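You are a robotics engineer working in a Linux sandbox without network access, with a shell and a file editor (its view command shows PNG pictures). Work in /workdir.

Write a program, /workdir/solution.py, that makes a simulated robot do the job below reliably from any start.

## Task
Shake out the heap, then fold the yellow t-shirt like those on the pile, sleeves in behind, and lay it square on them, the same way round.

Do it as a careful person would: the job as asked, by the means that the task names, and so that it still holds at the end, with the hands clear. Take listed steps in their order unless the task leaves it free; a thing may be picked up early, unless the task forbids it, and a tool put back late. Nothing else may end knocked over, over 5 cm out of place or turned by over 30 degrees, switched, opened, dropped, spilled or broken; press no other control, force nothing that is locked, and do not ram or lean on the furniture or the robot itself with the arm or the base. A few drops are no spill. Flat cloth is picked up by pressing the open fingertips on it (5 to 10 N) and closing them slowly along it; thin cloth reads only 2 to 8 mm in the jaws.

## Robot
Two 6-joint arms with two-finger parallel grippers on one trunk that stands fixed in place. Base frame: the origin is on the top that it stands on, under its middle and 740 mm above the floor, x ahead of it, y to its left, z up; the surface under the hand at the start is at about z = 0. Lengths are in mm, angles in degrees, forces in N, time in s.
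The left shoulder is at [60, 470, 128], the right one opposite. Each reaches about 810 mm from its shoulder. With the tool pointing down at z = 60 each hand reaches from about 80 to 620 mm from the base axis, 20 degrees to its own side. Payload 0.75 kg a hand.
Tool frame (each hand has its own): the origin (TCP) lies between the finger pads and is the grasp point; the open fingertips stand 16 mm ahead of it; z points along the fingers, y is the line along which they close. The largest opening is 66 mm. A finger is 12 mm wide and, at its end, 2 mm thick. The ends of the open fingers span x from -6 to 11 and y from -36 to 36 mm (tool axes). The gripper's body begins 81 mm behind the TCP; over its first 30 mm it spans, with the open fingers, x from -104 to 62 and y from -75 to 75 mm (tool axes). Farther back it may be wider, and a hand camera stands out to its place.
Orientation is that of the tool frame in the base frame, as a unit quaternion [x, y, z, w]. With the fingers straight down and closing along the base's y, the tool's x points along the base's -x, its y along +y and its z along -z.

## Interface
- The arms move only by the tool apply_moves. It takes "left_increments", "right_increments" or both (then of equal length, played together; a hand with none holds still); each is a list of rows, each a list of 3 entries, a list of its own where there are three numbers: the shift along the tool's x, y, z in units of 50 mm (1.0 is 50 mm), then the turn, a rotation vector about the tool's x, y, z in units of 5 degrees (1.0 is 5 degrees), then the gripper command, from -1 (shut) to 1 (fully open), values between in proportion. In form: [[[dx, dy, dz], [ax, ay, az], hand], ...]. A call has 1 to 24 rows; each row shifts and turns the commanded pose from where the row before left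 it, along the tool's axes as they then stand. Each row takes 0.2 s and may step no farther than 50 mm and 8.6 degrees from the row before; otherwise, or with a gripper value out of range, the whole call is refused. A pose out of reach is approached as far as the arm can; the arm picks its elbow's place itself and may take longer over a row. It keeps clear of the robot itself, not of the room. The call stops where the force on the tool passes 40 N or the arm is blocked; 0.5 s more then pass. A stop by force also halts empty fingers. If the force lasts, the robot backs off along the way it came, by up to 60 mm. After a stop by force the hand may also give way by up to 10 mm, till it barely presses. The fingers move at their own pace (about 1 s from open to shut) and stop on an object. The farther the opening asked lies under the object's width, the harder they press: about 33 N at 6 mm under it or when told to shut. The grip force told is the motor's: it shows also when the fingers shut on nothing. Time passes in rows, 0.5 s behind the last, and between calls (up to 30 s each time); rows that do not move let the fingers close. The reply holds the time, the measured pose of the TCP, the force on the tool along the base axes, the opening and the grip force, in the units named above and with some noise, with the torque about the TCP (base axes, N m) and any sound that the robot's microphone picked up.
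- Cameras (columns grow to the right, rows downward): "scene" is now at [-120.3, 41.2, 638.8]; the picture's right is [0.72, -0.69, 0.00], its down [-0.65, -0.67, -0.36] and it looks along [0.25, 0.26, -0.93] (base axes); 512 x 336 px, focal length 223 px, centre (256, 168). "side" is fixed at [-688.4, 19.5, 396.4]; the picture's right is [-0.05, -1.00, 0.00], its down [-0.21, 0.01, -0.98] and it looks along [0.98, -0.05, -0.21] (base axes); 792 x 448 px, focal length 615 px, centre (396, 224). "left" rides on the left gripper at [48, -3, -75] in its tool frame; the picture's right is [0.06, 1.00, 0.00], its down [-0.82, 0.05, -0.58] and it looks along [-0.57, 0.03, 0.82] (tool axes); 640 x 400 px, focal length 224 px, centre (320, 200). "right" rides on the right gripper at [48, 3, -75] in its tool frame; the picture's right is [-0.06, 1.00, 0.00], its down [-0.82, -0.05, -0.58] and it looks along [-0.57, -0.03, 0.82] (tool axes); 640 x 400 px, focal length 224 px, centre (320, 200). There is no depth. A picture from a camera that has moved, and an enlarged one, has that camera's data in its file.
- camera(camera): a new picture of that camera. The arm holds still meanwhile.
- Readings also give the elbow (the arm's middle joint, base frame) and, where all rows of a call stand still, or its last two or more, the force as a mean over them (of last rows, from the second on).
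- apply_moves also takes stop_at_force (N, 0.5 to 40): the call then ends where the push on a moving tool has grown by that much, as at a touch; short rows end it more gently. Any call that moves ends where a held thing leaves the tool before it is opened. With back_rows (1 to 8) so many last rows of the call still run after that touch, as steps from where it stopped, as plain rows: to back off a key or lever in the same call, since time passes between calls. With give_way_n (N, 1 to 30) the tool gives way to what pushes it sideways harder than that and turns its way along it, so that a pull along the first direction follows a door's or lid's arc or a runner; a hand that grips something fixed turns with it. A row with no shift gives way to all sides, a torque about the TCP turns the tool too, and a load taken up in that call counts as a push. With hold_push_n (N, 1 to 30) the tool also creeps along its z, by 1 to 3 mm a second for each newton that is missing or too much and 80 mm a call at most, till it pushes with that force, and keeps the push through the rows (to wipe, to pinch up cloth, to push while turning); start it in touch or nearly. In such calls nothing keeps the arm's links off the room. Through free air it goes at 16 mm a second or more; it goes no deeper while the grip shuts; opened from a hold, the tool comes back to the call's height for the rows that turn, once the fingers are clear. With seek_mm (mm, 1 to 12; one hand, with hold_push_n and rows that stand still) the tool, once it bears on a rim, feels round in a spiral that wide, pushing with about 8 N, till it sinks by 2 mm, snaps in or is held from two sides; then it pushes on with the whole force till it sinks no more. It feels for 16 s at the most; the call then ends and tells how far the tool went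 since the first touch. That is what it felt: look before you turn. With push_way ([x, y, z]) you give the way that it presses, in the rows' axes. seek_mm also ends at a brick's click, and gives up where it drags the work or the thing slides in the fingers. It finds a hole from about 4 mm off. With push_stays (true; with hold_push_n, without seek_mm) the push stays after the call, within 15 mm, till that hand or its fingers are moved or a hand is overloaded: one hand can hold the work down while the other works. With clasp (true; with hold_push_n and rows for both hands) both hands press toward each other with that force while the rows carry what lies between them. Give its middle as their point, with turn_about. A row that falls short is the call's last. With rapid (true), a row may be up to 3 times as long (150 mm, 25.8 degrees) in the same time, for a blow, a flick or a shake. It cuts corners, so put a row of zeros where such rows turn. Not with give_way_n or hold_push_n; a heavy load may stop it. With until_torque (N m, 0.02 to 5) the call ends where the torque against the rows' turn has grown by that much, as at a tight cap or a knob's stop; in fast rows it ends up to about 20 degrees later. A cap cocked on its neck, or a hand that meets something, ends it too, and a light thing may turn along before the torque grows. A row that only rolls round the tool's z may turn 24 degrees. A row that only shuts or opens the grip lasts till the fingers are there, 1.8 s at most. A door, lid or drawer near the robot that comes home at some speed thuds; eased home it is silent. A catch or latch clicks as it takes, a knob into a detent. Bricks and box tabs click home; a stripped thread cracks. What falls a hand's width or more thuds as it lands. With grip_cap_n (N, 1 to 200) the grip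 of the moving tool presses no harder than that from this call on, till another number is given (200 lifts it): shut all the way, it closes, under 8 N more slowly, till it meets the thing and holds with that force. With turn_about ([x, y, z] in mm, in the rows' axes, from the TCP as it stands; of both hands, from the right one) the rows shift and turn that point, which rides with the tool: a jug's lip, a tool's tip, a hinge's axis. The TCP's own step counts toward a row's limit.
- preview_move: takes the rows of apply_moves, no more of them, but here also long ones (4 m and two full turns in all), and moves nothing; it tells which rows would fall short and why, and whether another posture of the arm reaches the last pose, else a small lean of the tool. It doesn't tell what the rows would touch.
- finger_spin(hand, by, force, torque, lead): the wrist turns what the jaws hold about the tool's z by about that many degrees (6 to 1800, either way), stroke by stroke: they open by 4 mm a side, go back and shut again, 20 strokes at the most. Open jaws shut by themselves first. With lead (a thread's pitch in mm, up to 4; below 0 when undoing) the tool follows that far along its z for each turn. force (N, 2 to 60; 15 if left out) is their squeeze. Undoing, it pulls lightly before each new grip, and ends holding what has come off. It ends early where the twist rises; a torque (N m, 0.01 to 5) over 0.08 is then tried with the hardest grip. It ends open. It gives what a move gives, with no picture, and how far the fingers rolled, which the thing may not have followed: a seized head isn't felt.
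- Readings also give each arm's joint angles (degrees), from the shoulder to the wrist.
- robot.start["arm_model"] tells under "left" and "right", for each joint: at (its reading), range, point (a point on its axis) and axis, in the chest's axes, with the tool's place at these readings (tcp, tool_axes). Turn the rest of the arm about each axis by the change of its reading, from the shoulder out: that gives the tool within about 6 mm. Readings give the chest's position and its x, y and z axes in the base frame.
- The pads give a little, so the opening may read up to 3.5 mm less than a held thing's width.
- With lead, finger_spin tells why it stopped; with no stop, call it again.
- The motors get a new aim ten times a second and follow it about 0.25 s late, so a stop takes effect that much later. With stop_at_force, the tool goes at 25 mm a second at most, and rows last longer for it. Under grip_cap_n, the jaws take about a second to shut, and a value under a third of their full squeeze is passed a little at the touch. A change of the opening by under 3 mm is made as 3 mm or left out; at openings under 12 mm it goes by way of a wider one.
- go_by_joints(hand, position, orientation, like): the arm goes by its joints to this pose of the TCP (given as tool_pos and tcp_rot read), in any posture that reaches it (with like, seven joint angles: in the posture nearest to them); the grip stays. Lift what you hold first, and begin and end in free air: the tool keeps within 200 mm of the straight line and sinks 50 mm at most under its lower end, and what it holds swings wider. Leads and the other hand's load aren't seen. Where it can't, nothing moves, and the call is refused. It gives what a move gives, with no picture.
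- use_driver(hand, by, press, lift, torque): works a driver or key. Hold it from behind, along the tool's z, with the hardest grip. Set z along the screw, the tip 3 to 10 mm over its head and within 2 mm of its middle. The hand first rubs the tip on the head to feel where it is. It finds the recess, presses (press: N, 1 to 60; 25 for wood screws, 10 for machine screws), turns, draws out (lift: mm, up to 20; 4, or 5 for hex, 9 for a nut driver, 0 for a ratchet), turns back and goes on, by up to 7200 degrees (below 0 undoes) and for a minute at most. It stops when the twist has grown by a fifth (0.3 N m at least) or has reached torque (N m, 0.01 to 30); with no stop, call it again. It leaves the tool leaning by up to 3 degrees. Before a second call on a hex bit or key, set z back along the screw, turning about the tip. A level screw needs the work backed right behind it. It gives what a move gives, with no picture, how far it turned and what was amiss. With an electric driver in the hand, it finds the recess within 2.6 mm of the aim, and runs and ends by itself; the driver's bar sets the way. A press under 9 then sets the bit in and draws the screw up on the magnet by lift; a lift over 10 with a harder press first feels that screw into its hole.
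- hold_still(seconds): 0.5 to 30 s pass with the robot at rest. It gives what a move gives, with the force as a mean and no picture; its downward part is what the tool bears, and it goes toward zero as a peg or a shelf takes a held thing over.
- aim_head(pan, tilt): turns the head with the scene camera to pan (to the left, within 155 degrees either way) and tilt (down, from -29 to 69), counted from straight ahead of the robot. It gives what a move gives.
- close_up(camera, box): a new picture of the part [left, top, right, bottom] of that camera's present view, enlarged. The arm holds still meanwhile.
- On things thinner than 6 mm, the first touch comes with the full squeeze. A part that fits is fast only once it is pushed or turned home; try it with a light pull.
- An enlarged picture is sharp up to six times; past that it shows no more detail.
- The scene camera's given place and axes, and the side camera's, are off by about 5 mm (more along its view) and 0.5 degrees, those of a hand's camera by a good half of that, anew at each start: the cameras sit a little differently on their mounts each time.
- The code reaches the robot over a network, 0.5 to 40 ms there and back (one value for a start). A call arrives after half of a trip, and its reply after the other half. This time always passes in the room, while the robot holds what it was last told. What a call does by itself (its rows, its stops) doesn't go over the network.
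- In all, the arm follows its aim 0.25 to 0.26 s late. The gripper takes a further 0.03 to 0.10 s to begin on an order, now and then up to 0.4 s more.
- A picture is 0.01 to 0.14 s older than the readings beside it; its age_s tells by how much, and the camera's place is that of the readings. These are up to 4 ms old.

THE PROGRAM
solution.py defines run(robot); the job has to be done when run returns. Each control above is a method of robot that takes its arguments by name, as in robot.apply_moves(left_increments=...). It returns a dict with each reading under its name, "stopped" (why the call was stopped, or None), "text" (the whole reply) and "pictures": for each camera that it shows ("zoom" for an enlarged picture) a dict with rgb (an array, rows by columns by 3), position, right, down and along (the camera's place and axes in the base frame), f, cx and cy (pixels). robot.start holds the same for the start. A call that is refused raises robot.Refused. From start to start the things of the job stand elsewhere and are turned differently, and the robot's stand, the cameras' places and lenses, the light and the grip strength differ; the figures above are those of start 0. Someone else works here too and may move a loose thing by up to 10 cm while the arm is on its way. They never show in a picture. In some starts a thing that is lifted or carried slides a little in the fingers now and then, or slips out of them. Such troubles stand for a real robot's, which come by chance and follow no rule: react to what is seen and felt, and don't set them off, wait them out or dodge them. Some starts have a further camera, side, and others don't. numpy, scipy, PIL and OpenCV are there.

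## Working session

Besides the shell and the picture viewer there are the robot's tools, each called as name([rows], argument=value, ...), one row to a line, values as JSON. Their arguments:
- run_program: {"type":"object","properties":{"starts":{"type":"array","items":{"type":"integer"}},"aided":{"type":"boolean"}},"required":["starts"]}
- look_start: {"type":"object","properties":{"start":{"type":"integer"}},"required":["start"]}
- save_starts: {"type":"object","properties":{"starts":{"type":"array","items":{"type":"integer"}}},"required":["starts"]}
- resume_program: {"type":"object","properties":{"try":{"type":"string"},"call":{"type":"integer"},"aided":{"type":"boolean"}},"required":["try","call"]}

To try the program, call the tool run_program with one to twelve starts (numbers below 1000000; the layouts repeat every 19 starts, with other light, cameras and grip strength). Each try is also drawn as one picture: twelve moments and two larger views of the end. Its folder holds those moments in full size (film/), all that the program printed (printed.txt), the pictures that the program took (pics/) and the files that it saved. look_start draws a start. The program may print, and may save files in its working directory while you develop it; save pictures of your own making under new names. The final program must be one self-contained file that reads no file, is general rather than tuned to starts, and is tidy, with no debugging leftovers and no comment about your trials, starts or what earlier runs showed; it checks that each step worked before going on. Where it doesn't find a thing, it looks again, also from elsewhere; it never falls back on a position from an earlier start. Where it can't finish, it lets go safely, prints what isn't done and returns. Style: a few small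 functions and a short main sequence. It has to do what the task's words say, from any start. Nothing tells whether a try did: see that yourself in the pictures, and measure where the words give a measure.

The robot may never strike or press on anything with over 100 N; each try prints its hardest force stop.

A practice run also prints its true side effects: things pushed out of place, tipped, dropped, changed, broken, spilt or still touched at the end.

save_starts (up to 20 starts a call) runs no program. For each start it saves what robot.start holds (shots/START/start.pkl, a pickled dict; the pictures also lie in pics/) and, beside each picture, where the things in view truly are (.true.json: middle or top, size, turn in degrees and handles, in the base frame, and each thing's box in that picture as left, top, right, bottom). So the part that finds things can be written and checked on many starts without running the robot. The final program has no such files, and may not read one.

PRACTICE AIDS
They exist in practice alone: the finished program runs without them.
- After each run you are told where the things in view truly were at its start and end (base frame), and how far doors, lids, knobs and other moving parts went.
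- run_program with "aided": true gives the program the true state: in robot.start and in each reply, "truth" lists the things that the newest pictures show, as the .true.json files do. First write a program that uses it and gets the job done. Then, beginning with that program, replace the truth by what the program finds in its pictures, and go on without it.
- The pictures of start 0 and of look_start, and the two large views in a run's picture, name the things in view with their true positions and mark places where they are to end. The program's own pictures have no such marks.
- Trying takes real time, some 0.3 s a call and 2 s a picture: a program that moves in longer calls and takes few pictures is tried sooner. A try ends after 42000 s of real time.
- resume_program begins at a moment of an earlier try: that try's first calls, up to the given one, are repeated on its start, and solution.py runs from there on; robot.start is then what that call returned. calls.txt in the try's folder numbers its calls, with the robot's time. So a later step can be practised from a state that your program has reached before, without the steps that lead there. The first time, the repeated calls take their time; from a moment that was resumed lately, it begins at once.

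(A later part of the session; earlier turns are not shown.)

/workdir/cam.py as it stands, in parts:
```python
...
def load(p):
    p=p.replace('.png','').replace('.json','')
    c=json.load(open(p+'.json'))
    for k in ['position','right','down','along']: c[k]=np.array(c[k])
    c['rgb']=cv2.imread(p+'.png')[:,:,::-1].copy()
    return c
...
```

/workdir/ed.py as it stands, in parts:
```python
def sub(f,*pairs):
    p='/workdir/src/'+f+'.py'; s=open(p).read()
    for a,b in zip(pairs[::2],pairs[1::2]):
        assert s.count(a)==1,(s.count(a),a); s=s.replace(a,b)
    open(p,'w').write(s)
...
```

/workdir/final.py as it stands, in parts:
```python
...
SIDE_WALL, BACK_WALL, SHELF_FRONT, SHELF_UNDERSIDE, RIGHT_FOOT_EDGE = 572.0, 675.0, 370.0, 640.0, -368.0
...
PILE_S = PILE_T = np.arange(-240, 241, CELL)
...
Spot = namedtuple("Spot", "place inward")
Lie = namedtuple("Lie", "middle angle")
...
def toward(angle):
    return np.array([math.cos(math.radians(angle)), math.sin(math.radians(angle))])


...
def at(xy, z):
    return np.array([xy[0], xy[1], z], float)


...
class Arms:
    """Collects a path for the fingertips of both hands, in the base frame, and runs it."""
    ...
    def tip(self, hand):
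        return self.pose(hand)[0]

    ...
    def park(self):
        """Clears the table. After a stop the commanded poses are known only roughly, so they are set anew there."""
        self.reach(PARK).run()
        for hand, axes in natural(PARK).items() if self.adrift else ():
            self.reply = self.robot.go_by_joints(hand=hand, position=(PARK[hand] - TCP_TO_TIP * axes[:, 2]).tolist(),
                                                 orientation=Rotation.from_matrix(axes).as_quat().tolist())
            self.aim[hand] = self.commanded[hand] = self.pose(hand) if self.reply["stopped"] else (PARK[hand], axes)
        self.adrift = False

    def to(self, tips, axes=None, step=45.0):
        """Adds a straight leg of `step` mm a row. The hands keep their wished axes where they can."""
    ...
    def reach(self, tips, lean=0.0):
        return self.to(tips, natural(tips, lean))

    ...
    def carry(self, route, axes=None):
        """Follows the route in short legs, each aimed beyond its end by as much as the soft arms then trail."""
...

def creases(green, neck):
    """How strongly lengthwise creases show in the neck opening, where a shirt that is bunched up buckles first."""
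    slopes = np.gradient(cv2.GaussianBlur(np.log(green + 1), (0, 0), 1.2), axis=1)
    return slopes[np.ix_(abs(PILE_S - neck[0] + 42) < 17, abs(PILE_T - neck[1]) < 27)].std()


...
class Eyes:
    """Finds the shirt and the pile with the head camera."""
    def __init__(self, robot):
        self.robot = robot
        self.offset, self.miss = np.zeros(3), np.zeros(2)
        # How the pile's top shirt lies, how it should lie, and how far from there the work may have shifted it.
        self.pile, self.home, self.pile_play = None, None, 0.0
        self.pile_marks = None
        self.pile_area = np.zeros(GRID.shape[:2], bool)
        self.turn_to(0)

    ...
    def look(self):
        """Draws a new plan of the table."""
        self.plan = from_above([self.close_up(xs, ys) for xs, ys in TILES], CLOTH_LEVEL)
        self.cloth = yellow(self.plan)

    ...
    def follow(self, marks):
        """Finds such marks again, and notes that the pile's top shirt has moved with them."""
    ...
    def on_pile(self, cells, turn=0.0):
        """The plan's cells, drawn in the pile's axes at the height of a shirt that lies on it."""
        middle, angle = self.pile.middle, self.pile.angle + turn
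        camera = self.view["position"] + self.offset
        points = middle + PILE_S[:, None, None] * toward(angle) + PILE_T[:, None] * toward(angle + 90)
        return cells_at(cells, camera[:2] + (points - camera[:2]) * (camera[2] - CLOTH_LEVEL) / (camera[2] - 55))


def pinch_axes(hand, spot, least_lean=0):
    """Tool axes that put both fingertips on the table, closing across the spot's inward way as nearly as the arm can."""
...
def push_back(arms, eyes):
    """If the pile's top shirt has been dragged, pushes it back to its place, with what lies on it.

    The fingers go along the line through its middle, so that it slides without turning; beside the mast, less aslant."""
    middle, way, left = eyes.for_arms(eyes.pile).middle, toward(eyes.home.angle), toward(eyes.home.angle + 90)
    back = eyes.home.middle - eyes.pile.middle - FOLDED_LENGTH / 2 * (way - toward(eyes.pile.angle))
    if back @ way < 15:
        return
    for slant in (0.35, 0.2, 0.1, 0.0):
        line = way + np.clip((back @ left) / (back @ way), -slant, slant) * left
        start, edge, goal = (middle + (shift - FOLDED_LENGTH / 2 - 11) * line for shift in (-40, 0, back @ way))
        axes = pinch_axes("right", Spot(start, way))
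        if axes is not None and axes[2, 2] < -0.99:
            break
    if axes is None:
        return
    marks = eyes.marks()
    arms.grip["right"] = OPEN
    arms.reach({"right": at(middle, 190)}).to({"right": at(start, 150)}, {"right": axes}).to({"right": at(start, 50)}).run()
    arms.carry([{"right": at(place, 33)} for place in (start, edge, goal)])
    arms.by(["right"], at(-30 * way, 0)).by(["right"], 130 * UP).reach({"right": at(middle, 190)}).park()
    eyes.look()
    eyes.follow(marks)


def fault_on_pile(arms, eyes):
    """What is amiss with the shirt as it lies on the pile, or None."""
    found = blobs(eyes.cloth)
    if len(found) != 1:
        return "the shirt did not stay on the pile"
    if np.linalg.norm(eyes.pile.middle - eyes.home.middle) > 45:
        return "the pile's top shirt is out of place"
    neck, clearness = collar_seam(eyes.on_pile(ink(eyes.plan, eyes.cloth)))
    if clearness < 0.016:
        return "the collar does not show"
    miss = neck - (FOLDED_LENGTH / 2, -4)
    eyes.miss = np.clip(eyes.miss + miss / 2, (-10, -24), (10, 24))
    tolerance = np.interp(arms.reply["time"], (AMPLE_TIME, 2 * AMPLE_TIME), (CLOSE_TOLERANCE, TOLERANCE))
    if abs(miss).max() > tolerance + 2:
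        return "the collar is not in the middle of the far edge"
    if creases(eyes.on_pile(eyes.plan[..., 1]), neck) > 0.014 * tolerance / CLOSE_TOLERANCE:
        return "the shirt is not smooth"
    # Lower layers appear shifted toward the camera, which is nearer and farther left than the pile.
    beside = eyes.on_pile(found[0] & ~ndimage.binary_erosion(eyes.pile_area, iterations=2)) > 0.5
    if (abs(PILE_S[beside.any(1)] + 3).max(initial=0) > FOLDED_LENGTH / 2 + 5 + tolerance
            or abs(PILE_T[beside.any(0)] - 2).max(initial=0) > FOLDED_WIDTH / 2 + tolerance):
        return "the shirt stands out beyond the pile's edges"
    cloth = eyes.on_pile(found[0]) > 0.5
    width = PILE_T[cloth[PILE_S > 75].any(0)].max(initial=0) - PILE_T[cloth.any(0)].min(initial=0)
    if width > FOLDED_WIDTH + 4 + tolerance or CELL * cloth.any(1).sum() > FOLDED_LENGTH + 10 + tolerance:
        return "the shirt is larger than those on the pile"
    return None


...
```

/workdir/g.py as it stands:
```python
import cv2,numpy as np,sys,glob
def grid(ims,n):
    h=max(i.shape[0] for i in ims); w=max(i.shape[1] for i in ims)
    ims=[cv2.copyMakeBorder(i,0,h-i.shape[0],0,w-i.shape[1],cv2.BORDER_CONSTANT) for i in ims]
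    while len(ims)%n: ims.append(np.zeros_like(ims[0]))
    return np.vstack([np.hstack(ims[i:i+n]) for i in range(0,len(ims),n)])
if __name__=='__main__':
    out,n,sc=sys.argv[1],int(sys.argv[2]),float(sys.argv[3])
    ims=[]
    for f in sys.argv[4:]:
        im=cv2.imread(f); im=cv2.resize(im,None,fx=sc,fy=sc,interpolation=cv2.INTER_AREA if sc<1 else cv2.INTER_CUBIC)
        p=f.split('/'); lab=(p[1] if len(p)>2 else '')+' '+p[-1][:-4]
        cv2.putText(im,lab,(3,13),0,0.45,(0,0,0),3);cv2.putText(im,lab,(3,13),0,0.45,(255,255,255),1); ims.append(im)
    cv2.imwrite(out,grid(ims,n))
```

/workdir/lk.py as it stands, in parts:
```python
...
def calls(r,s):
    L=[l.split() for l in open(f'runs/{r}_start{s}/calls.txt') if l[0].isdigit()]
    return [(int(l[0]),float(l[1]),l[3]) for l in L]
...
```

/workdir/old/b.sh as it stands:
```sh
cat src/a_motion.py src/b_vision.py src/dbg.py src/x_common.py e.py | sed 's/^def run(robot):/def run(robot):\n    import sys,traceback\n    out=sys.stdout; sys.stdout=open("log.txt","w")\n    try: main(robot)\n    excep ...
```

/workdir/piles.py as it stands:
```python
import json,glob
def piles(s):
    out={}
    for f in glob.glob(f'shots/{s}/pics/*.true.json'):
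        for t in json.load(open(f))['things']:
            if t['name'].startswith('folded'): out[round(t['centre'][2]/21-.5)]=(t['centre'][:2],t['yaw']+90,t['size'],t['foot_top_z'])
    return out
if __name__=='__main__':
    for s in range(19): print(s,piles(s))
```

```bash
cd /workdir && cat mock3.py; cat e3.py; cat b.sh; cat ed.py
```

```text
import numpy as np, mock
from piles import piles
S=mock.S; np.set_printoptions(precision=0,suppress=True)
for l in range(19):
    c,a=piles(l).get(1,([56,-199],15))[:2]; c=np.array(c,float)
    for d,t,da in ((-18,6,0),(-28,3,-3),(-45,12,-4),(-65,15,-5)):
        R=mock.Robot(['runs/051_start300/pics/002_scene.png']); A=S.Arms(R); E=S.Eyes(R); A.park(); E.look()
        E.home=S.Lie(c,a); E.pile=S.Lie(c+d*S.toward(a)+t*S.toward(a+90),a+da)
        log=[]; f=A.carry
        def carry(route,axes=None): log.append([np.array([S.toward(a),S.toward(a+90)])@(r['right'][:2]-c) for r in route]); log.append(A.axes['right'][:,2]*100); f(route,axes)
        A.carry=carry; t0=A.reply['time']
        S.push_back(A,E); print(l,d,log and log[0],log and log[1],round(A.reply['time']-t0))


def run(robot):
    np.set_printoptions(precision=0,suppress=True)
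    A,E=Arms(robot),Eyes(robot); E.offset=np.array(OFF+(0,),float)
    E.home=Lie(np.array(HOME[:2],float),HOME[2]); F=np.array([toward(HOME[2]),toward(HOME[2]+90)])
    E.pile=Lie(E.home.middle+np.array(MID[:2])@F,HOME[2]+MID[2])
    def tr(tag):
        r=robot.camera(camera='scene')
        print(tag,'tip',F@(A.tip('right')[:2]-E.home.middle),round(A.tip('right')[2]),[(t['name'][0],F@(np.array(t['centre'][:2])-E.home.middle),t.get('yaw') and t['yaw']+90-HOME[2]) for t in r['truth'] if 't-shirt' in t['name']])
    A.park(); E.look(); tr('before')
    f=Arms.send
    def send(s,p):
        r=f(s,p)
        if s.tip('right')[2]<70: tr('.')
        return r
    Arms.send=send
    push_back(A,E); tr('after'); print('believed',F@(E.pile.middle-E.home.middle),E.pile.angle-HOME[2])
OFF,HOME,MID=(-4,-1),(135,-215,-7),(-59,15,-3)
cat src/a_motion.py src/b_vision.py src/c_hands.py src/d_task.py > final.py; cat final.py src/dbg.py e.py > solution.py
def sub(f,*pairs):
    p='/workdir/src/'+f+'.py'; s=open(p).read()
    for a,b in zip(pairs[::2],pairs[1::2]):
        assert s.count(a)==1,(s.count(a),a); s=s.replace(a,b)
    open(p,'w').write(s)
def func(f,name,new,indent=''):
    """replace a whole def"""
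    import re
    p='/workdir/src/'+f+'.py'; s=open(p).read()
    i=s.index(f'\n{indent}def {name}(')+1
    m=re.search(r'\n\n+(?= {0,%d}\S)'%len(indent),s[i:])
    j=i+m.start() if m else len(s.rstrip('\n'))
    open(p,'w').write(s[:i]+new.strip('\n')+s[j:] if new else s[:i]+s[j:].lstrip('\n'))
```

```bash
cd /workdir && cat > e4.py <<'E'


def run(robot):
    np.set_printoptions(precision=0,suppress=True)
    A,E=Arms(robot),Eyes(robot); E.offset=np.array([-7,1,0.])
    E.home=Lie(np.array([178,-237.]),7.); F=np.array([toward(7),toward(97)])
    E.pile=Lie(E.home.middle+np.array([-19,2])@F,15.)
    A.park(); E.look()
    f=Arms.send
    def send(s,p):
        r=f(s,p)
        print(r,len(p),'aim',p[min(r[1],len(p))-1][0]['right'][0],'tip',s.tip('right'),s.reply['right_joint angles'],[l for l in s.reply['text'].split('\n') if 'reach' in l])
        return r
    Arms.send=send
    try: push_back(A,E)
    except Mishap as m: print('MISHAP',m)
E
cat final.py e4.py > solution.py
```

```text
(no output)
```

resume_program(try="055_start328", call=2)

```text
start 328: the program ran to its end; ended at 26 s after 32 calls; force stops 0; side effects: none; picture: runs/056_start328/film.png
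truly, at the start (base frame, mm): yellow t-shirt middle [129.0, 162.0, 36.0], its own corners (two of the hem, then the upper outer ends) [[56.0, 166.0, 3.0], [141.0, 183.0, 20.0], [145.0, 61.0, 1.0], [75.0, 239.0, 1.0]], the middle of its top edge [221.0, 114.0, 3.0], 17% lying open; folded yellow t-shirt middle [178.0, -237.0, 31.0], turned -83.0 degrees; folded yellow t-shirt middle [190.0, -228.0, 10.0], turned -86.0 degrees
truly, at the end (base frame, mm): yellow t-shirt middle [129.0, 162.0, 36.0], its own corners (two of the hem, then the upper outer ends) [[56.0, 166.0, 3.0], [141.0, 183.0, 20.0], [145.0, 61.0, 1.0], [75.0, 239.0, 1.0]], the middle of its top edge [221.0, 114.0, 3.0], 17% lying open; folded yellow t-shirt middle [178.0, -237.0, 31.0], turned -83.0 degrees; folded yellow t-shirt middle [190.0, -228.0, 10.0], turned -86.0 degrees
112.4, -29.9, 0.0, 148.7, 0.1, 61.3, -74.5] ["right hand out of reach, approached as far as the arm can: row 1 (row 1: the arm would meet the robot's body; short by 35.0 mm and 0.0 degrees)"]
(None, 1) 2 aim [  25. -305.   45.] tip [  -3. -318.   57.] [112.4, -29.9, 0.0, 148.7, 0.1, 61.3, -74.5] ["right hand out of reach, approached as far as the arm can: row 1 (row 1: the arm would meet the robot's body; short by 32.0 mm and 0.0 degrees)"]
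(None, 1) 2 aim [  25. -305.   45.] tip [  -3. -318.   57.] [112.4, -29.9, 0.0, 148.7, 0.0, 61.3, -74.5] ["right hand out of reach, approached as far as the arm can: row 1 (row 1: the arm would meet the robot's body; short by 34.0 mm and 0.0 degrees)"]
(None, 1) 2 aim [  25. -305.   45.] tip [  -3. -318.   57.] [112.4, -29.9, 0.0, 148.8, 0.0, 61.3, -74.5] ["right hand out of reach, approached as far as the arm can: row 1 (row 1: the arm would meet the robot's body; short by 33.0 mm and 0.0 degrees)"]
(None, 1) 2 aim [  25. -305.   45.] tip [  -3. -318.   57.] [112.4, -29.9, 0.0, 148.8, 0.0, 61.3, -74.5] ["right hand out of reach, approached as far as the arm can: row 1 (row 1: the arm would meet the robot's body; short by 32.0 mm and 0.0 degrees)"]
(None, 1) 2 aim [  25. -305.   45.] tip [  -3. -318.   57.] [112.4, -29.8, 0.0, 148.8, 0.0, 61.3, -74.5] ["right hand out of reach, approached as far as the arm can: row 1 (row 1: the arm would meet the robot's body; short by 33.0 mm and 0.0 degrees)"]
(None, 1) 2 aim [  25. -305.   45.] tip [  -3. -318.   57.] [112.4, -29.8, 0.0, 148.8, 0.0, 61.3, -74.5] ["right hand out of reach, approached as far as the arm can: row 1 (row 1: the arm would meet the robot's body; short by 32.0 mm and 0.0 degrees)"]
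(None, 1) 2 aim [  25. -305.   45.] tip [  -3. -318.   57.] [112.4, -29.8, 0.0, 148.8, 0.0, 61.3, -74.5] ["right hand out of reach, approached as far as the arm can: row 1 (row 1: the arm would meet the robot's body; short by 32.0 mm and 0.0 degrees)"]
(None, 1) 2 aim [  25. -305.   45.] tip [  -3. -318.   57.] [112.4, -29.8, 0.0, 148.8, 0.0, 61.3, -74.5] ["right hand out of reach, approached as far as the arm can: row 1 (row 1: the arm would meet the robot's body; short by 34.0 mm and 0.0 degrees)"]
(None, 1) 2 aim [  25. -305.   45.] tip [  -3. -318.   57.] [112.4, -29.8, 0.0, 148.8, 0.0, 61.3, -74.5] ["right hand out of reach, approached as far as the arm can: row 1 (row 1: the arm would meet the robot's body; short by 34.0 mm and 0.0 degrees)"]
MISHAP the way is out of reach
```

```bash
cd /workdir && cp final.py solution.py
```

```text
(no output)
```

```bash
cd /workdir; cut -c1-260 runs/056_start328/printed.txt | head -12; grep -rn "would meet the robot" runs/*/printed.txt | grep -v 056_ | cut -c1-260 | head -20
```

```text
(None, 24) 24 aim [  -2. -319.  117.] tip [  -3. -317.  119.] [112.3, -35.7, 0.0, 139.5, 0.0, 76.1, -74.4] []
(None, 2) 2 aim [  -2. -319.   50.] tip [  -3. -317.   60.] [112.4, -30.1, 0.0, 148.4, 0.1, 61.6, -74.5] ["right hand out of reach, approached as far as the arm can: row 2 (row 2: the arm would meet the robot's body; short by 7.0 mm and 0.0 degrees)"]
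(None, 1) 1 aim [  -2. -319.   33.] tip [  -3. -317.   59.] [112.4, -29.9, 0.0, 148.5, 0.1, 61.4, -74.5] ["right hand out of reach, approached as far as the arm can: row 1 (row 1: the arm would meet the robot's body; short by 28.0 mm and 0.0 degrees)"]
(None, 1) 1 aim [  16. -309.   46.] tip [  -3. -317.   59.] [112.4, -29.9, 0.0, 148.5, 0.1, 61.4, -74.5] ["right hand out of reach, approached as far as the arm can: row 1 (row 1: the arm would meet the robot's body; short by 25.0 mm and 0.0 degrees)"]
(None, 1) 2 aim [  16. -309.   46.] tip [  -3. -317.   59.] [112.4, -29.9, 0.0, 148.5, 0.1, 61.4, -74.5] ["right hand out of reach, approached as far as the arm can: row 1 (row 1: the arm would meet the robot's body; short by 24.0 mm and 0.0 degrees)"]
(None, 1) 2 aim [  16. -309.   46.] tip [  -3. -317.   58.] [112.4, -29.9, 0.0, 148.6, 0.1, 61.4, -74.5] ["right hand out of reach, approached as far as the arm can: row 1 (row 1: the arm would meet the robot's body; short by 26.0 mm and 0.0 degrees)"]
(None, 1) 2 aim [  16. -309.   46.] tip [  -3. -317.   58.] [112.4, -29.9, 0.0, 148.6, 0.1, 61.4, -74.5] ["right hand out of reach, approached as far as the arm can: row 1 (row 1: the arm would meet the robot's body; short by 24.0 mm and 0.0 degrees)"]
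(None, 1) 1 aim [  36. -300.   33.] tip [  -3. -318.   58.] [112.4, -29.9, 0.0, 148.6, 0.1, 61.4, -74.5] ["right hand out of reach, approached as far as the arm can: row 1 (row 1: the arm would meet the robot's body; short by 50.0 mm and 0.0 degrees)"]
(None, 1) 1 aim [  25. -305.   45.] tip [  -3. -318.   58.] [112.4, -29.9, 0.0, 148.6, 0.1, 61.3, -74.5] ["right hand out of reach, approached as far as the arm can: row 1 (row 1: the arm would meet the robot's body; short by 33.0 mm and 0.0 degrees)"]
(None, 1) 2 aim [  25. -305.   45.] tip [  -3. -318.   58.] [112.4, -29.9, 0.0, 148.7, 0.1, 61.3, -74.5] ["right hand out of reach, approached as far as the arm can: row 1 (row 1: the arm would meet the robot's body; short by 33.0 mm and 0.0 degrees)"]
(None, 1) 2 aim [  25. -305.   45.] tip [  -3. -318.   58.] [112.4, -29.9, 0.0, 148.7, 0.1, 61.3, -74.5] ["right hand out of reach, approached as far as the arm can: row 1 (row 1: the arm would meet the robot's body; short by 35.0 mm and 0.0 degrees)"]
(None, 1) 2 aim [  25. -305.   45.] tip [  -3. -318.   58.] [112.4, -29.9, 0.0, 148.7, 0.1, 61.3, -74.5] ["right hand out of reach, approached as far as the arm can: row 1 (row 1: the arm would meet the robot's body; short by 32.0 mm and 0.0 degrees)"]
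```

```bash
cd /workdir && cat piles.py; python3 - <<'E'
from piles import piles
for l in range(19): print(l,piles(l))
E
ls runs/056_start328/film
```

```text
import json,glob
def piles(s):
    out={}
    for f in glob.glob(f'shots/{s}/pics/*.true.json'):
        for t in json.load(open(f))['things']:
            if t['name'].startswith('folded'): out[round(t['centre'][2]/21-.5)]=(t['centre'][:2],t['yaw']+90,t['size'],t['foot_top_z'])
    return out
if __name__=='__main__':
    for s in range(19): print(s,piles(s))
0 {1: ([76.0, -247.0], -5.0, [215.0, 244.0, 21.0], [21.0, 41.0]), 0: ([85.0, -249.0], -7.0, [215.0, 244.0, 21.0], [-2.0, 22.0])}
1 {1: ([97.0, -203.0], 17.0, [215.0, 244.0, 21.0], [21.0, 41.0]), 0: ([106.0, -190.0], 14.0, [215.0, 244.0, 21.0], [-2.0, 22.0])}
2 {1: ([236.0, -209.0], -13.0, [215.0, 244.0, 21.0], [21.0, 41.0]), 0: ([246.0, -212.0], -15.0, [215.0, 244.0, 21.0], [-2.0, 22.0])}
3 {1: ([105.0, -199.0], -11.0, [215.0, 244.0, 21.0], [21.0, 41.0]), 0: ([114.0, -203.0], -13.0, [215.0, 244.0, 21.0], [-2.0, 22.0])}
4 {1: ([161.0, -214.0], -14.0, [215.0, 244.0, 21.0], [21.0, 41.0]), 0: ([171.0, -216.0], -17.0, [215.0, 244.0, 21.0], [-2.0, 22.0])}
5 {1: ([178.0, -237.0], 7.0, [215.0, 244.0, 21.0], [21.0, 41.0]), 0: ([190.0, -228.0], 4.0, [215.0, 244.0, 21.0], [-2.0, 22.0])}
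6 {1: ([124.0, -218.0], -11.0, [215.0, 244.0, 21.0], [21.0, 41.0]), 0: ([133.0, -222.0], -13.0, [215.0, 244.0, 21.0], [-2.0, 22.0])}
7 {1: ([134.0, -231.0], -26.0, [215.0, 244.0, 21.0], [21.0, 41.0]), 0: ([144.0, -226.0], -28.0, [215.0, 244.0, 21.0], [-2.0, 22.0])}
8 {1: ([179.0, -234.0], 11.0, [215.0, 244.0, 21.0], [21.0, 41.0]), 0: ([190.0, -221.0], 9.0, [215.0, 244.0, 21.0], [-2.0, 22.0])}
9 {1: ([183.0, -229.0], -5.0, [215.0, 244.0, 21.0], [21.0, 41.0]), 0: ([192.0, -230.0], -7.0, [215.0, 244.0, 21.0], [-2.0, 22.0])}
10 {1: ([191.0, -227.0], 1.0, [215.0, 244.0, 21.0], [21.0, 41.0]), 0: ([199.0, -222.0], -1.0, [215.0, 244.0, 21.0], [-2.0, 22.0])}
11 {}
12 {1: ([99.0, -213.0], 16.0, [215.0, 244.0, 21.0], [21.0, 41.0]), 0: ([109.0, -200.0], 14.0, [215.0, 244.0, 21.0], [-2.0, 22.0])}
13 {1: ([78.0, -207.0], -2.0, [215.0, 244.0, 21.0], [21.0, 41.0])}
14 {1: ([208.0, -207.0], 0.0, [215.0, 244.0, 21.0], [21.0, 41.0]), 0: ([217.0, -204.0], -2.0, [215.0, 244.0, 21.0], [-2.0, 22.0])}
15 {1: ([201.0, -215.0], -1.0, [215.0, 244.0, 21.0], [21.0, 41.0]), 0: ([210.0, -213.0], -4.0, [215.0, 244.0, 21.0], [-2.0, 22.0])}
16 {1: ([135.0, -215.0], -7.0, [215.0, 244.0, 21.0], [21.0, 41.0]), 0: ([144.0, -218.0], -9.0, [215.0, 244.0, 21.0], [-2.0, 22.0])}
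17 {1: ([188.0, -246.0], 28.0, [215.0, 244.0, 21.0], [21.0, 41.0]), 0: ([188.0, -244.0], 28.0, [215.0, 244.0, 21.0], [-2.0, 22.0])}
18 {1: ([248.0, -218.0], -10.0, [215.0, 244.0, 21.0], [21.0, 41.0]), 0: ([258.0, -222.0], -13.0, [215.0, 244.0, 21.0], [-2.0, 22.0])}
00_0s.png
01_1s.png
02_1s.png
03_2s.png
04_10s.png
05_10s.png
06_16s.png
07_16s.png
08_21s.png
09_26s.png
10_26s.png
11_26s.png
```

```bash
cd /workdir && sed -n 920,941p runs/055_start328/calls.txt | tr '\n' ';'; echo; python3 - <<'E'
import pickle
from final import *
from g import grid
D=pickle.load(open('at055.pkl','rb'))[328]['looks']
ims=[]
for l in D:
    if 470<l['t']<935 or l['t']>1300:
        im=cv2.resize(l['plan'][...,::-1],None,fx=.42,fy=.42,interpolation=cv2.INTER_AREA).copy()
        cv2.putText(im,f"c{l['call']} {l['t']:.0f}",(3,14),0,.5,(160,0,160),2); ims.append(im)
print(len(ims)); cv2.imwrite('v/a.png',grid(ims,7))
L=[l.split() for l in open('runs/055_start328/calls.txt')]
print([(l[0],l[1]) for l in L if l[3]=='go_by_joints'])
E
```

```text
920 1356.2 s close_up;921 1360.7 s apply_moves;922 1362.4 s apply_moves;923 1367.9 s apply_moves;924 1368.7 s apply_moves;925 1373.3 s apply_moves;926 1378.2 s apply_moves;927 1378.2 s close_up;928 1378.3 s close_up;929 1378.3 s close_up;930 1378.3 s close_up;931 1378.4 s close_up;932 1382.3 s apply_moves;933 1384.0 s apply_moves;934 1385.5 s apply_moves;935 1387.2 s apply_moves;936 1388.7 s apply_moves;937 1392.7 s apply_moves;938 1396.5 s apply_moves;939 1400.8 s apply_moves;940 1401.6 s go_by_joints;941 1402.3 s go_by_joints;
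35
[('4', '3.2'), ('5', '3.9'), ('521', '769.5'), ('522', '770.2'), ('734', '1091.6'), ('735', '1092.3'), ('868', '1275.1'), ('869', '1275.8'), ('940', '1401.6'), ('941', '1402.3')]
```

View /workdir/v/a.png

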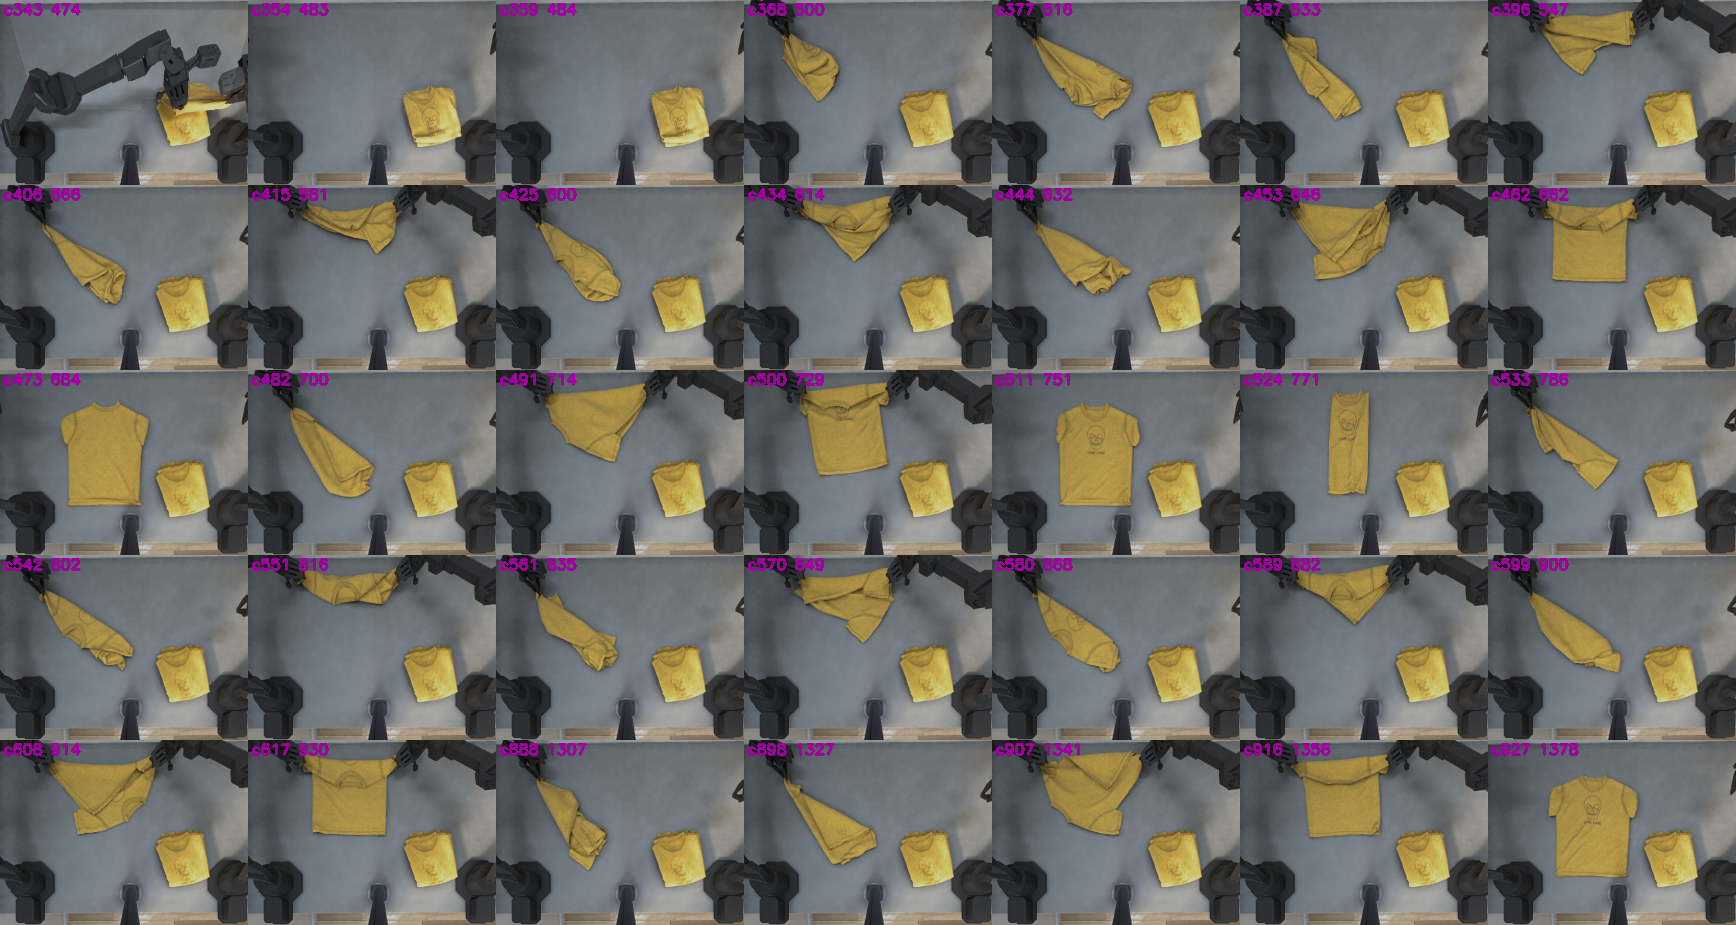

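```bash
cd /workdir && python3 - <<'E'
from ed import *
sub('d_task',
'''    The fingers go along the line through its middle, so that it slides without turning; beside the mast, less aslant."""''',
'''    The fingers go along the line through its middle, so that it slides without turning; less aslant where the mast or
    the right arm's foot is in the way. The little that one push leaves over is not pushed for again."""''',
'''    if back @ way < 15:
        return
''','''    if back @ way < np.clip(eyes.left_over + 8, 15, 26):
        return
''',
'''        axes = pinch_axes("right", Spot(start, way))
''','''        axes = pinch_axes("right", Spot(start, way)) if start[1] > RIGHT_FOOT_EDGE + 72 else None
''',
'''    arms.reach({"right": at(middle, 190)}).to({"right": at(start, 150)}, {"right": axes}).to({"right": at(start, 50)}).run()
    arms.carry([{"right": at(place, 33)} for place in (start, edge, goal)])
''','''    try:
        arms.reach({"right": at(middle, 190)}).to({"right": at(start, 150)}, {"right": axes}).to({"right": at(start, 50)}).run()
        arms.carry([{"right": at(place, 33)} for place in (start, edge, goal)])
    except Mishap as mishap:
        print(f"The push on the pile ended early: {mishap}.")
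''',
'''    eyes.follow(marks)
''','''    eyes.follow(marks)
    eyes.left_over = (eyes.home.middle - eyes.pile.middle) @ way
''',
'''    cloth = eyes.on_pile(found[0]) > 0.5
''','''    cloth = eyes.on_pile(found[0]) > 0.5
    if collar_lead(cloth, neck) > tolerance - 10:
        return "the collar sticks out"
''')
sub('b_vision',
'''def creases(green, neck):''','''def collar_lead(cloth, neck):
    """How far the collar of a folded shirt stands out beyond its shoulders."""
    far_edge, aside = np.where(cloth, PILE_S[:, None], 0).max(0), abs(PILE_T - neck[1])
    return np.median(far_edge[aside < 26]) - np.mean([np.median(far_edge[abs(PILE_T - neck[1] - t) < 10]) for t in (-83, 83)])


def creases(green, neck):''',
'''        self.pile_marks = None
''','''        self.pile_marks, self.left_over = None, 0.0
''')
E
sh b.sh; cp final.py solution.py; python3 fe.py 052 055 | cut -c1-150; python3 mock3.py 2>&1 | head -80
```

```text
052 312 3 END far max 116.0 mid 102.0 shoulders 106.0 100.0 neck [112 -12] near -142.0 None
052 313 1 END far max 116.0 mid 98.0 shoulders 100.0 110.0 neck [114   6] near -138.0 None
052 314 2 END far max 120.0 mid 106.0 shoulders 110.0 116.0 neck [128 -12] near -132.0 None
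052 315 1 END far max 120.0 mid 106.0 shoulders 104.0 102.0 neck [110   2] near -138.0 None
052 316 2 END far max 118.0 mid 102.0 shoulders 98.0 108.0 neck [114  -6] near -128.0 None
052 317 1 END far max 122.0 mid 104.0 shoulders 100.0 108.0 neck [112  14] near -134.0 None
052 318 2 END far max 122.0 mid 114.0 shoulders 118.0 104.0 neck [134 -22] near -132.0 None
052 319 2 END far max 114.0 mid 98.0 shoulders 108.0 102.0 neck [120 -16] near -130.0 None
052 320 1 END far max 132.0 mid 120.0 shoulders 88.0 118.0 neck [128  16] near -130.0 the shirt is not smooth
052 321 1 END far max 128.0 mid 116.0 shoulders 118.0 108.0 neck [126   8] near -122.0 None
052 322 1 END far max 136.0 mid 118.0 shoulders 116.0 122.0 neck [126   8] near -134.0 None
052 323 1 END far max 130.0 mid 112.0 shoulders 112.0 120.0 neck [126   0] near -130.0 None
055 324 5 END far max 130.0 mid 126.0 shoulders 124.0 100.0 neck [112   0] near -138.0 None
055 325 3 END far max 118.0 mid 98.0 shoulders 110.0 100.0 neck [114 -10] near -138.0 None
055 326 2 END far max 124.0 mid 110.0 shoulders 116.0 106.0 neck [118  -6] near -134.0 None
055 327 2 END far max 130.0 mid 108.0 shoulders 118.0 102.0 neck [122   4] near -136.0 None
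055 328 4     far max 134.0 mid 116.0 shoulders 122.0 116.0 neck [122   6] near -134.0 None
055 329 1 END far max 126.0 mid 106.0 shoulders 108.0 110.0 neck [122   0] near -132.0 None
055 330 1 END far max 122.0 mid 108.0 shoulders 116.0 106.0 neck [136   4] near -136.0 None
055 331 1 END far max 124.0 mid 106.0 shoulders 110.0 112.0 neck [118   2] near -128.0 None
055 332 1 END far max 118.0 mid 102.0 shoulders 110.0 106.0 neck [116   0] near -136.0 None
055 339 1 END far max 120.0 mid 102.0 shoulders 100.0 108.0 neck [118   0] near -134.0 None
055 340 3 END far max 124.0 mid 104.0 shoulders 116.0 100.0 neck [114 -10] near -128.0 None
055 342 1 END far max 138.0 mid 136.0 shoulders 116.0 114.0 neck [130 -10] near -128.0 the collar sticks out
0 -18 [array([-191.,   64.]), array([-151.,   50.]), array([-133.,   44.])] [  -0.    0. -100.] 14
0 -28 [array([-201.,   61.]), array([-161.,   48.]), array([-133.,   38.])] [  -0.    0. -100.] 14
0 -45 [array([-218.,   73.]), array([-178.,   59.]), array([-133.,   43.])] [  -0.    0. -100.] 15
0 -65 [array([-238.,   76.]), array([-198.,   62.]), array([-133.,   39.])] [  -0.    0. -100.] 15
1 -18 [array([-191.,   64.]), array([-151.,   50.]), array([-133.,   44.])] [  -0.   -0. -100.] 16
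1 -28 [array([-201.,   61.]), array([-161.,   48.]), array([-133.,   38.])] [  -0.   -0. -100.] 16
1 -45 [array([-218.,   73.]), array([-178.,   59.]), array([-133.,   43.])] [  -0.   -0. -100.] 16
1 -65 [array([-238.,   76.]), array([-198.,   62.]), array([-133.,   39.])] [  -0.   -0. -100.] 16
2 -18 [array([-191.,   64.]), array([-151.,   50.]), array([-133.,   44.])] [  -0.    0. -100.] 13
2 -28 [array([-201.,   61.]), array([-161.,   48.]), array([-133.,   38.])] [  -0.    0. -100.] 13
2 -45 [array([-218.,   47.]), array([-178.,   39.]), array([-133.,   30.])] [  -8.    2. -100.] 14
2 -65 [array([-238.,   32.]), array([-198.,   28.]), array([-133.,   22.])] [  -8.    2. -100.] 14
3 -18 [array([-191.,   64.]), array([-151.,   50.]), array([-133.,   44.])] [  -0.    0. -100.] 13
3 -28 [array([-201.,   61.]), array([-161.,   48.]), array([-133.,   38.])] [  -0.    0. -100.] 14
3 -45 [array([-218.,   73.]), array([-178.,   59.]), array([-133.,   43.])] [  -0.    0. -100.] 15
3 -65 [array([-238.,   76.]), array([-198.,   62.]), array([-133.,   39.])] [  -0.    0. -100.] 14
4 -18 [array([-191.,   41.]), array([-151.,   33.]), array([-133.,   29.])] [  -0.    0. -100.] 13
4 -28 [array([-201.,   38.]), array([-161.,   30.]), array([-133.,   24.])] [  -0.    0. -100.] 13
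4 -45 [array([-218.,   29.]), array([-178.,   25.]), array([-133.,   21.])] [  -0.    0. -100.] 15
4 -65 [array([-238.,   50.]), array([-198.,   42.]), array([-133.,   29.])] [   8.   -2. -100.] 14
5 -18 [array([-191.,   64.]), array([-151.,   50.]), array([-133.,   44.])] [  -0.   -0. -100.] 15
5 -28 [array([-201.,   61.]), array([-161.,   48.]), array([-133.,   38.])] [  -0.   -0. -100.] 15
5 -45 [array([-218.,   73.]), array([-178.,   59.]), array([-133.,   43.])] [  -0.   -0. -100.] 16
5 -65 [array([-238.,   76.]), array([-198.,   62.]), array([-133.,   39.])] [  -0.   -0. -100.] 16
6 -18 [array([-191.,   64.]), array([-151.,   50.]), array([-133.,   44.])] [  -0.    0. -100.] 14
6 -28 [array([-201.,   61.]), array([-161.,   48.]), array([-133.,   38.])] [  -0.    0. -100.] 14
6 -45 [array([-218.,   73.]), array([-178.,   59.]), array([-133.,   43.])] [  -0.    0. -100.] 14
6 -65 [array([-238.,   76.]), array([-198.,   62.]), array([-133.,   39.])] [  -0.    0. -100.] 15
7 -18 [array([-191.,   23.]), array([-151.,   19.]), array([-133.,   17.])] [  -0.    0. -100.] 12
7 -28 [array([-201.,   20.]), array([-161.,   16.]), array([-133.,   14.])] [  -0.    0. -100.] 13
7 -45 [array([-218.,   12.]), array([-178.,   12.]), array([-133.,   12.])] [  -0.    0. -100.] 14
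7 -65 [array([-238.,   15.]), array([-198.,   15.]), array([-133.,   15.])] [  -0.    0. -100.] 13
8 -18 [array([-191.,   64.]), array([-151.,   50.]), array([-133.,   44.])] [  -0.   -0. -100.] 15
8 -28 [array([-201.,   61.]), array([-161.,   48.]), array([-133.,   38.])] [  -0.   -0. -100.] 15
8 -45 [array([-218.,   73.]), array([-178.,   59.]), array([-133.,   43.])] [  -0.   -0. -100.] 16
8 -65 [array([-238.,   76.]), array([-198.,   62.]), array([-133.,   39.])] [  -0.   -0. -100.] 16
9 -18 [array([-191.,   64.]), array([-151.,   50.]), array([-133.,   44.])] [  -0.    0. -100.] 14
9 -28 [array([-201.,   61.]), array([-161.,   48.]), array([-133.,   38.])] [  -0.    0. -100.] 14
9 -45 [array([-218.,   73.]), array([-178.,   59.]), array([-133.,   43.])] [  -0.    0. -100.] 15
9 -65 [array([-238.,   76.]), array([-198.,   62.]), array([-133.,   39.])] [  -0.    0. -100.] 15
10 -18 [array([-191.,   64.]), array([-151.,   50.]), array([-133.,   44.])] [  -0.   -0. -100.] 15
10 -28 [array([-201.,   61.]), array([-161.,   48.]), array([-133.,   38.])] [  -0.   -0. -100.] 15
10 -45 [array([-218.,   73.]), array([-178.,   59.]), array([-133.,   43.])] [  -0.   -0. -100.] 16
10 -65 [array([-238.,   76.]), array([-198.,   62.]), array([-133.,   39.])] [  -0.   -0. -100.] 16
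11 -18 [array([-191.,   64.]), array([-151.,   50.]), array([-133.,   44.])] [  -0.   -0. -100.] 16
11 -28 [array([-201.,   61.]), array([-161.,   48.]), array([-133.,   38.])] [  -0.   -0. -100.] 16
11 -45 [array([-218.,   73.]), array([-178.,   59.]), array([-133.,   43.])] [  -0.   -0. -100.] 16
11 -65 [array([-238.,   76.]), array([-198.,   62.]), array([-133.,   39.])] [  -0.   -0. -100.] 16
12 -18 [array([-191.,   64.]), array([-151.,   50.]), array([-133.,   44.])] [  -0.   -0. -100.] 15
12 -28 [array([-201.,   61.]), array([-161.,   48.]), array([-133.,   38.])] [  -0.   -0. -100.] 16
12 -45 [array([-218.,   73.]), array([-178.,   59.]), array([-133.,   43.])] [  -0.   -0. -100.] 16
12 -65 [array([-238.,   76.]), array([-198.,   62.]), array([-133.,   39.])] [  -0.   -0. -100.] 16
13 -18 [array([-191.,   64.]), array([-151.,   50.]), array([-133.,   44.])] [  -0.    0. -100.] 15
13 -28 [array([-201.,   61.]), array([-161.,   48.]), array([-133.,   38.])] [  -0.    0. -100.] 14
13 -45 [array([-218.,   73.]), array([-178.,   59.]), array([-133.,   43.])] [  -0.    0. -100.] 16
13 -65 [array([-238.,   76.]), array([-198.,   62.]), array([-133.,   39.])] [  -0.    0. -100.] 15
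14 -18 [array([-191.,   64.]), array([-151.,   50.]), array([-133.,   44.])] [  -0.    0. -100.] 15
14 -28 [array([-201.,   61.]), array([-161.,   48.]), array([-133.,   38.])] [  -0.    0. -100.] 15
14 -45 [array([-218.,   73.]), array([-178.,   59.]), array([-133.,   43.])] [  -0.    0. -100.] 15
14 -65 [array([-238.,   76.]), array([-198.,   62.]), array([-133.,   39.])] [  -0.    0. -100.] 16
15 -18 [array([-191.,   64.]), array([-151.,   50.]), array([-133.,   44.])] [  -0.    0. -100.] 15
15 -28 [array([-201.,   61.]), array([-161.,   48.]), array([-133.,   38.])] [  -0.    0. -100.] 15
15 -45 [array([-218.,   73.]), array([-178.,   59.]), array([-133.,   43.])] [  -0.    0. -100.] 16
15 -65 [array([-238.,   76.]), array([-198.,   62.]), array([-133.,   39.])] [  -0.    0. -100.] 16
16 -18 [array([-191.,   64.]), array([-151.,   50.]), array([-133.,   44.])] [  -0.    0. -100.] 14
16 -28 [array([-201.,   61.]), array([-161.,   48.]), array([-133.,   38.])] [  -0.    0. -100.] 14
16 -45 [array([-218.,   73.]), array([-178.,   59.]), array([-133.,   43.])] [  -0.    0. -100.] 15
16 -65 [array([-238.,   76.]), array([-198.,   62.]), array([-133.,   39.])] [  -0.    0. -100.] 15
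17 -18 [array([-191.,   64.]), array([-151.,   50.]), array([-133.,   44.])] [   0.    0. -100.] 10
17 -28 [array([-201.,   61.]), array([-161.,   48.]), array([-133.,   38.])] [   0.    0. -100.] 10
17 -45 [array([-218.,   73.]), array([-178.,   59.]), array([-133.,   43.])] [   0.    0. -100.] 11
17 -65 [array([-238.,   76.]), array([-198.,   62.]), array([-133.,   39.])] [  -0.   -0. -100.] 17
18 -18 [array([-191.,   64.]), array([-151.,   50.]), array([-133.,   44.])] [  -0.    0. -100.] 14
18 -28 [array([-201.,   61.]), array([-161.,   48.]), array([-133.,   38.])] [  -0.    0. -100.] 14
18 -45 [array([-218.,   73.]), array([-178.,   59.]), array([-133.,   43.])] [  -0.    0. -100.] 14
18 -65 [array([-238.,   50.]), array([-198.,   42.]), array([-133.,   29.])] [  -0.    0. -100.] 15
```

```bash
cd /workdir && cat > e4.py <<'E'


def run(robot):
    global RIGHT_FOOT_EDGE
    np.set_printoptions(precision=0,suppress=True)
    A,E=Arms(robot),Eyes(robot); E.offset=np.array([-7,1,0.])
    E.home=Lie(np.array([178,-237.]),7.); F=np.array([toward(7),toward(97)])
    A.park(); E.look()
    f=Arms.send
    def send(s,p):
        r=f(s,p)
        print(r,len(p),'tip',s.tip('right'),'short' if 'out of reach' in s.reply['text'] else '')
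        return r
    Arms.send=send
    for edge in (-368,-600):
        RIGHT_FOOT_EDGE=edge; E.left_over=0.
        E.pile=Lie(E.home.middle+np.array([-19,2])@F,15.)
        try: push_back(A,E); print('DONE',E.left_over)
        except Mishap as m: print('MISHAP',m)
E
cat final.py e4.py > solution.py
```

```text
(no output)
```

resume_program(try="055_start328", call=2)

```text
start 328: the program ran to its end; ended at 44 s after 46 calls; force stops 0; side effects: none; picture: runs/057_start328/film.png
truly, at the start (base frame, mm): yellow t-shirt middle [129.0, 162.0, 36.0], its own corners (two of the hem, then the upper outer ends) [[56.0, 166.0, 3.0], [141.0, 183.0, 20.0], [145.0, 61.0, 1.0], [75.0, 239.0, 1.0]], the middle of its top edge [221.0, 114.0, 3.0], 17% lying open; folded yellow t-shirt middle [178.0, -237.0, 31.0], turned -83.0 degrees; folded yellow t-shirt middle [190.0, -228.0, 10.0], turned -86.0 degrees
truly, at the end (base frame, mm): yellow t-shirt middle [129.0, 162.0, 36.0], its own corners (two of the hem, then the upper outer ends) [[56.0, 166.0, 3.0], [141.0, 183.0, 20.0], [145.0, 61.0, 1.0], [75.0, 239.0, 1.0]], the middle of its top edge [221.0, 114.0, 3.0], 17% lying open; folded yellow t-shirt middle [179.0, -237.0, 31.0], turned -83.0 degrees; folded yellow t-shirt middle [190.0, -228.0, 10.0], turned -86.0 degrees
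(None, 24) 24 tip [  -6. -292.  119.] 
(None, 2) 2 tip [  -7. -291.   53.] 
(None, 1) 1 tip [  -6. -294.   31.] 
(None, 1) 1 tip [  13. -288.   31.] 
(None, 1) 1 tip [  32. -285.   30.] 
(None, 1) 1 tip [  52. -276.   32.] 
(None, 24) 24 tip [ 255. -330.  183.] 
(None, 3) 3 tip [ 325. -399.  181.] 
DONE 18.999999999999996
(None, 24) 24 tip [  -1. -318.  120.] 
(None, 2) 2 tip [  -3. -317.   62.] short
(None, 1) 1 tip [  -2. -317.   61.] short
(None, 1) 1 tip [  -1. -317.   60.] short
(None, 1) 2 tip [  -1. -317.   60.] short
(None, 1) 1 tip [  -1. -317.   60.] short
(None, 1) 1 tip [  -1. -318.   60.] short
(None, 1) 2 tip [  -1. -318.   60.] short
(None, 1) 2 tip [  -1. -318.   60.] short
(None, 1) 2 tip [   0. -317.   59.] short
(None, 1) 2 tip [   0. -317.   59.] short
(None, 1) 2 tip [   0. -317.   59.] short
(None, 1) 2 tip [   1. -317.   59.] short
(None, 2) 2 tip [  50. -292.   33.] 
(None, 24) 24 tip [ 256. -326.  185.] 
(None, 3) 3 tip [ 324. -398.  181.] 
DONE 18.999999999999996
```

```bash
cd /workdir && cp final.py solution.py && cat runs/057_start328/printed.txt
```

```text
(None, 24) 24 tip [  -6. -292.  119.] 
(None, 2) 2 tip [  -7. -291.   53.] 
(None, 1) 1 tip [  -6. -294.   31.] 
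(None, 1) 1 tip [  13. -288.   31.] 
(None, 1) 1 tip [  32. -285.   30.] 
(None, 1) 1 tip [  52. -276.   32.] 
(None, 24) 24 tip [ 255. -330.  183.] 
(None, 3) 3 tip [ 325. -399.  181.] 
DONE 18.999999999999996
(None, 24) 24 tip [  -1. -318.  120.] 
(None, 2) 2 tip [  -3. -317.   62.] short
(None, 1) 1 tip [  -2. -317.   61.] short
(None, 1) 1 tip [  -1. -317.   60.] short
(None, 1) 2 tip [  -1. -317.   60.] short
(None, 1) 1 tip [  -1. -317.   60.] short
(None, 1) 1 tip [  -1. -318.   60.] short
(None, 1) 2 tip [  -1. -318.   60.] short
(None, 1) 2 tip [  -1. -318.   60.] short
(None, 1) 2 tip [   0. -317.   59.] short
(None, 1) 2 tip [   0. -317.   59.] short
(None, 1) 2 tip [   0. -317.   59.] short
(None, 1) 2 tip [   1. -317.   59.] short
(None, 2) 2 tip [  50. -292.   33.] 
(None, 24) 24 tip [ 256. -326.  185.] 
(None, 3) 3 tip [ 324. -398.  181.] 
DONE 18.999999999999996
```

```bash
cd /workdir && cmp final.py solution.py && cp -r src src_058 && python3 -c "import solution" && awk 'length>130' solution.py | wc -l
```

```text
0
```

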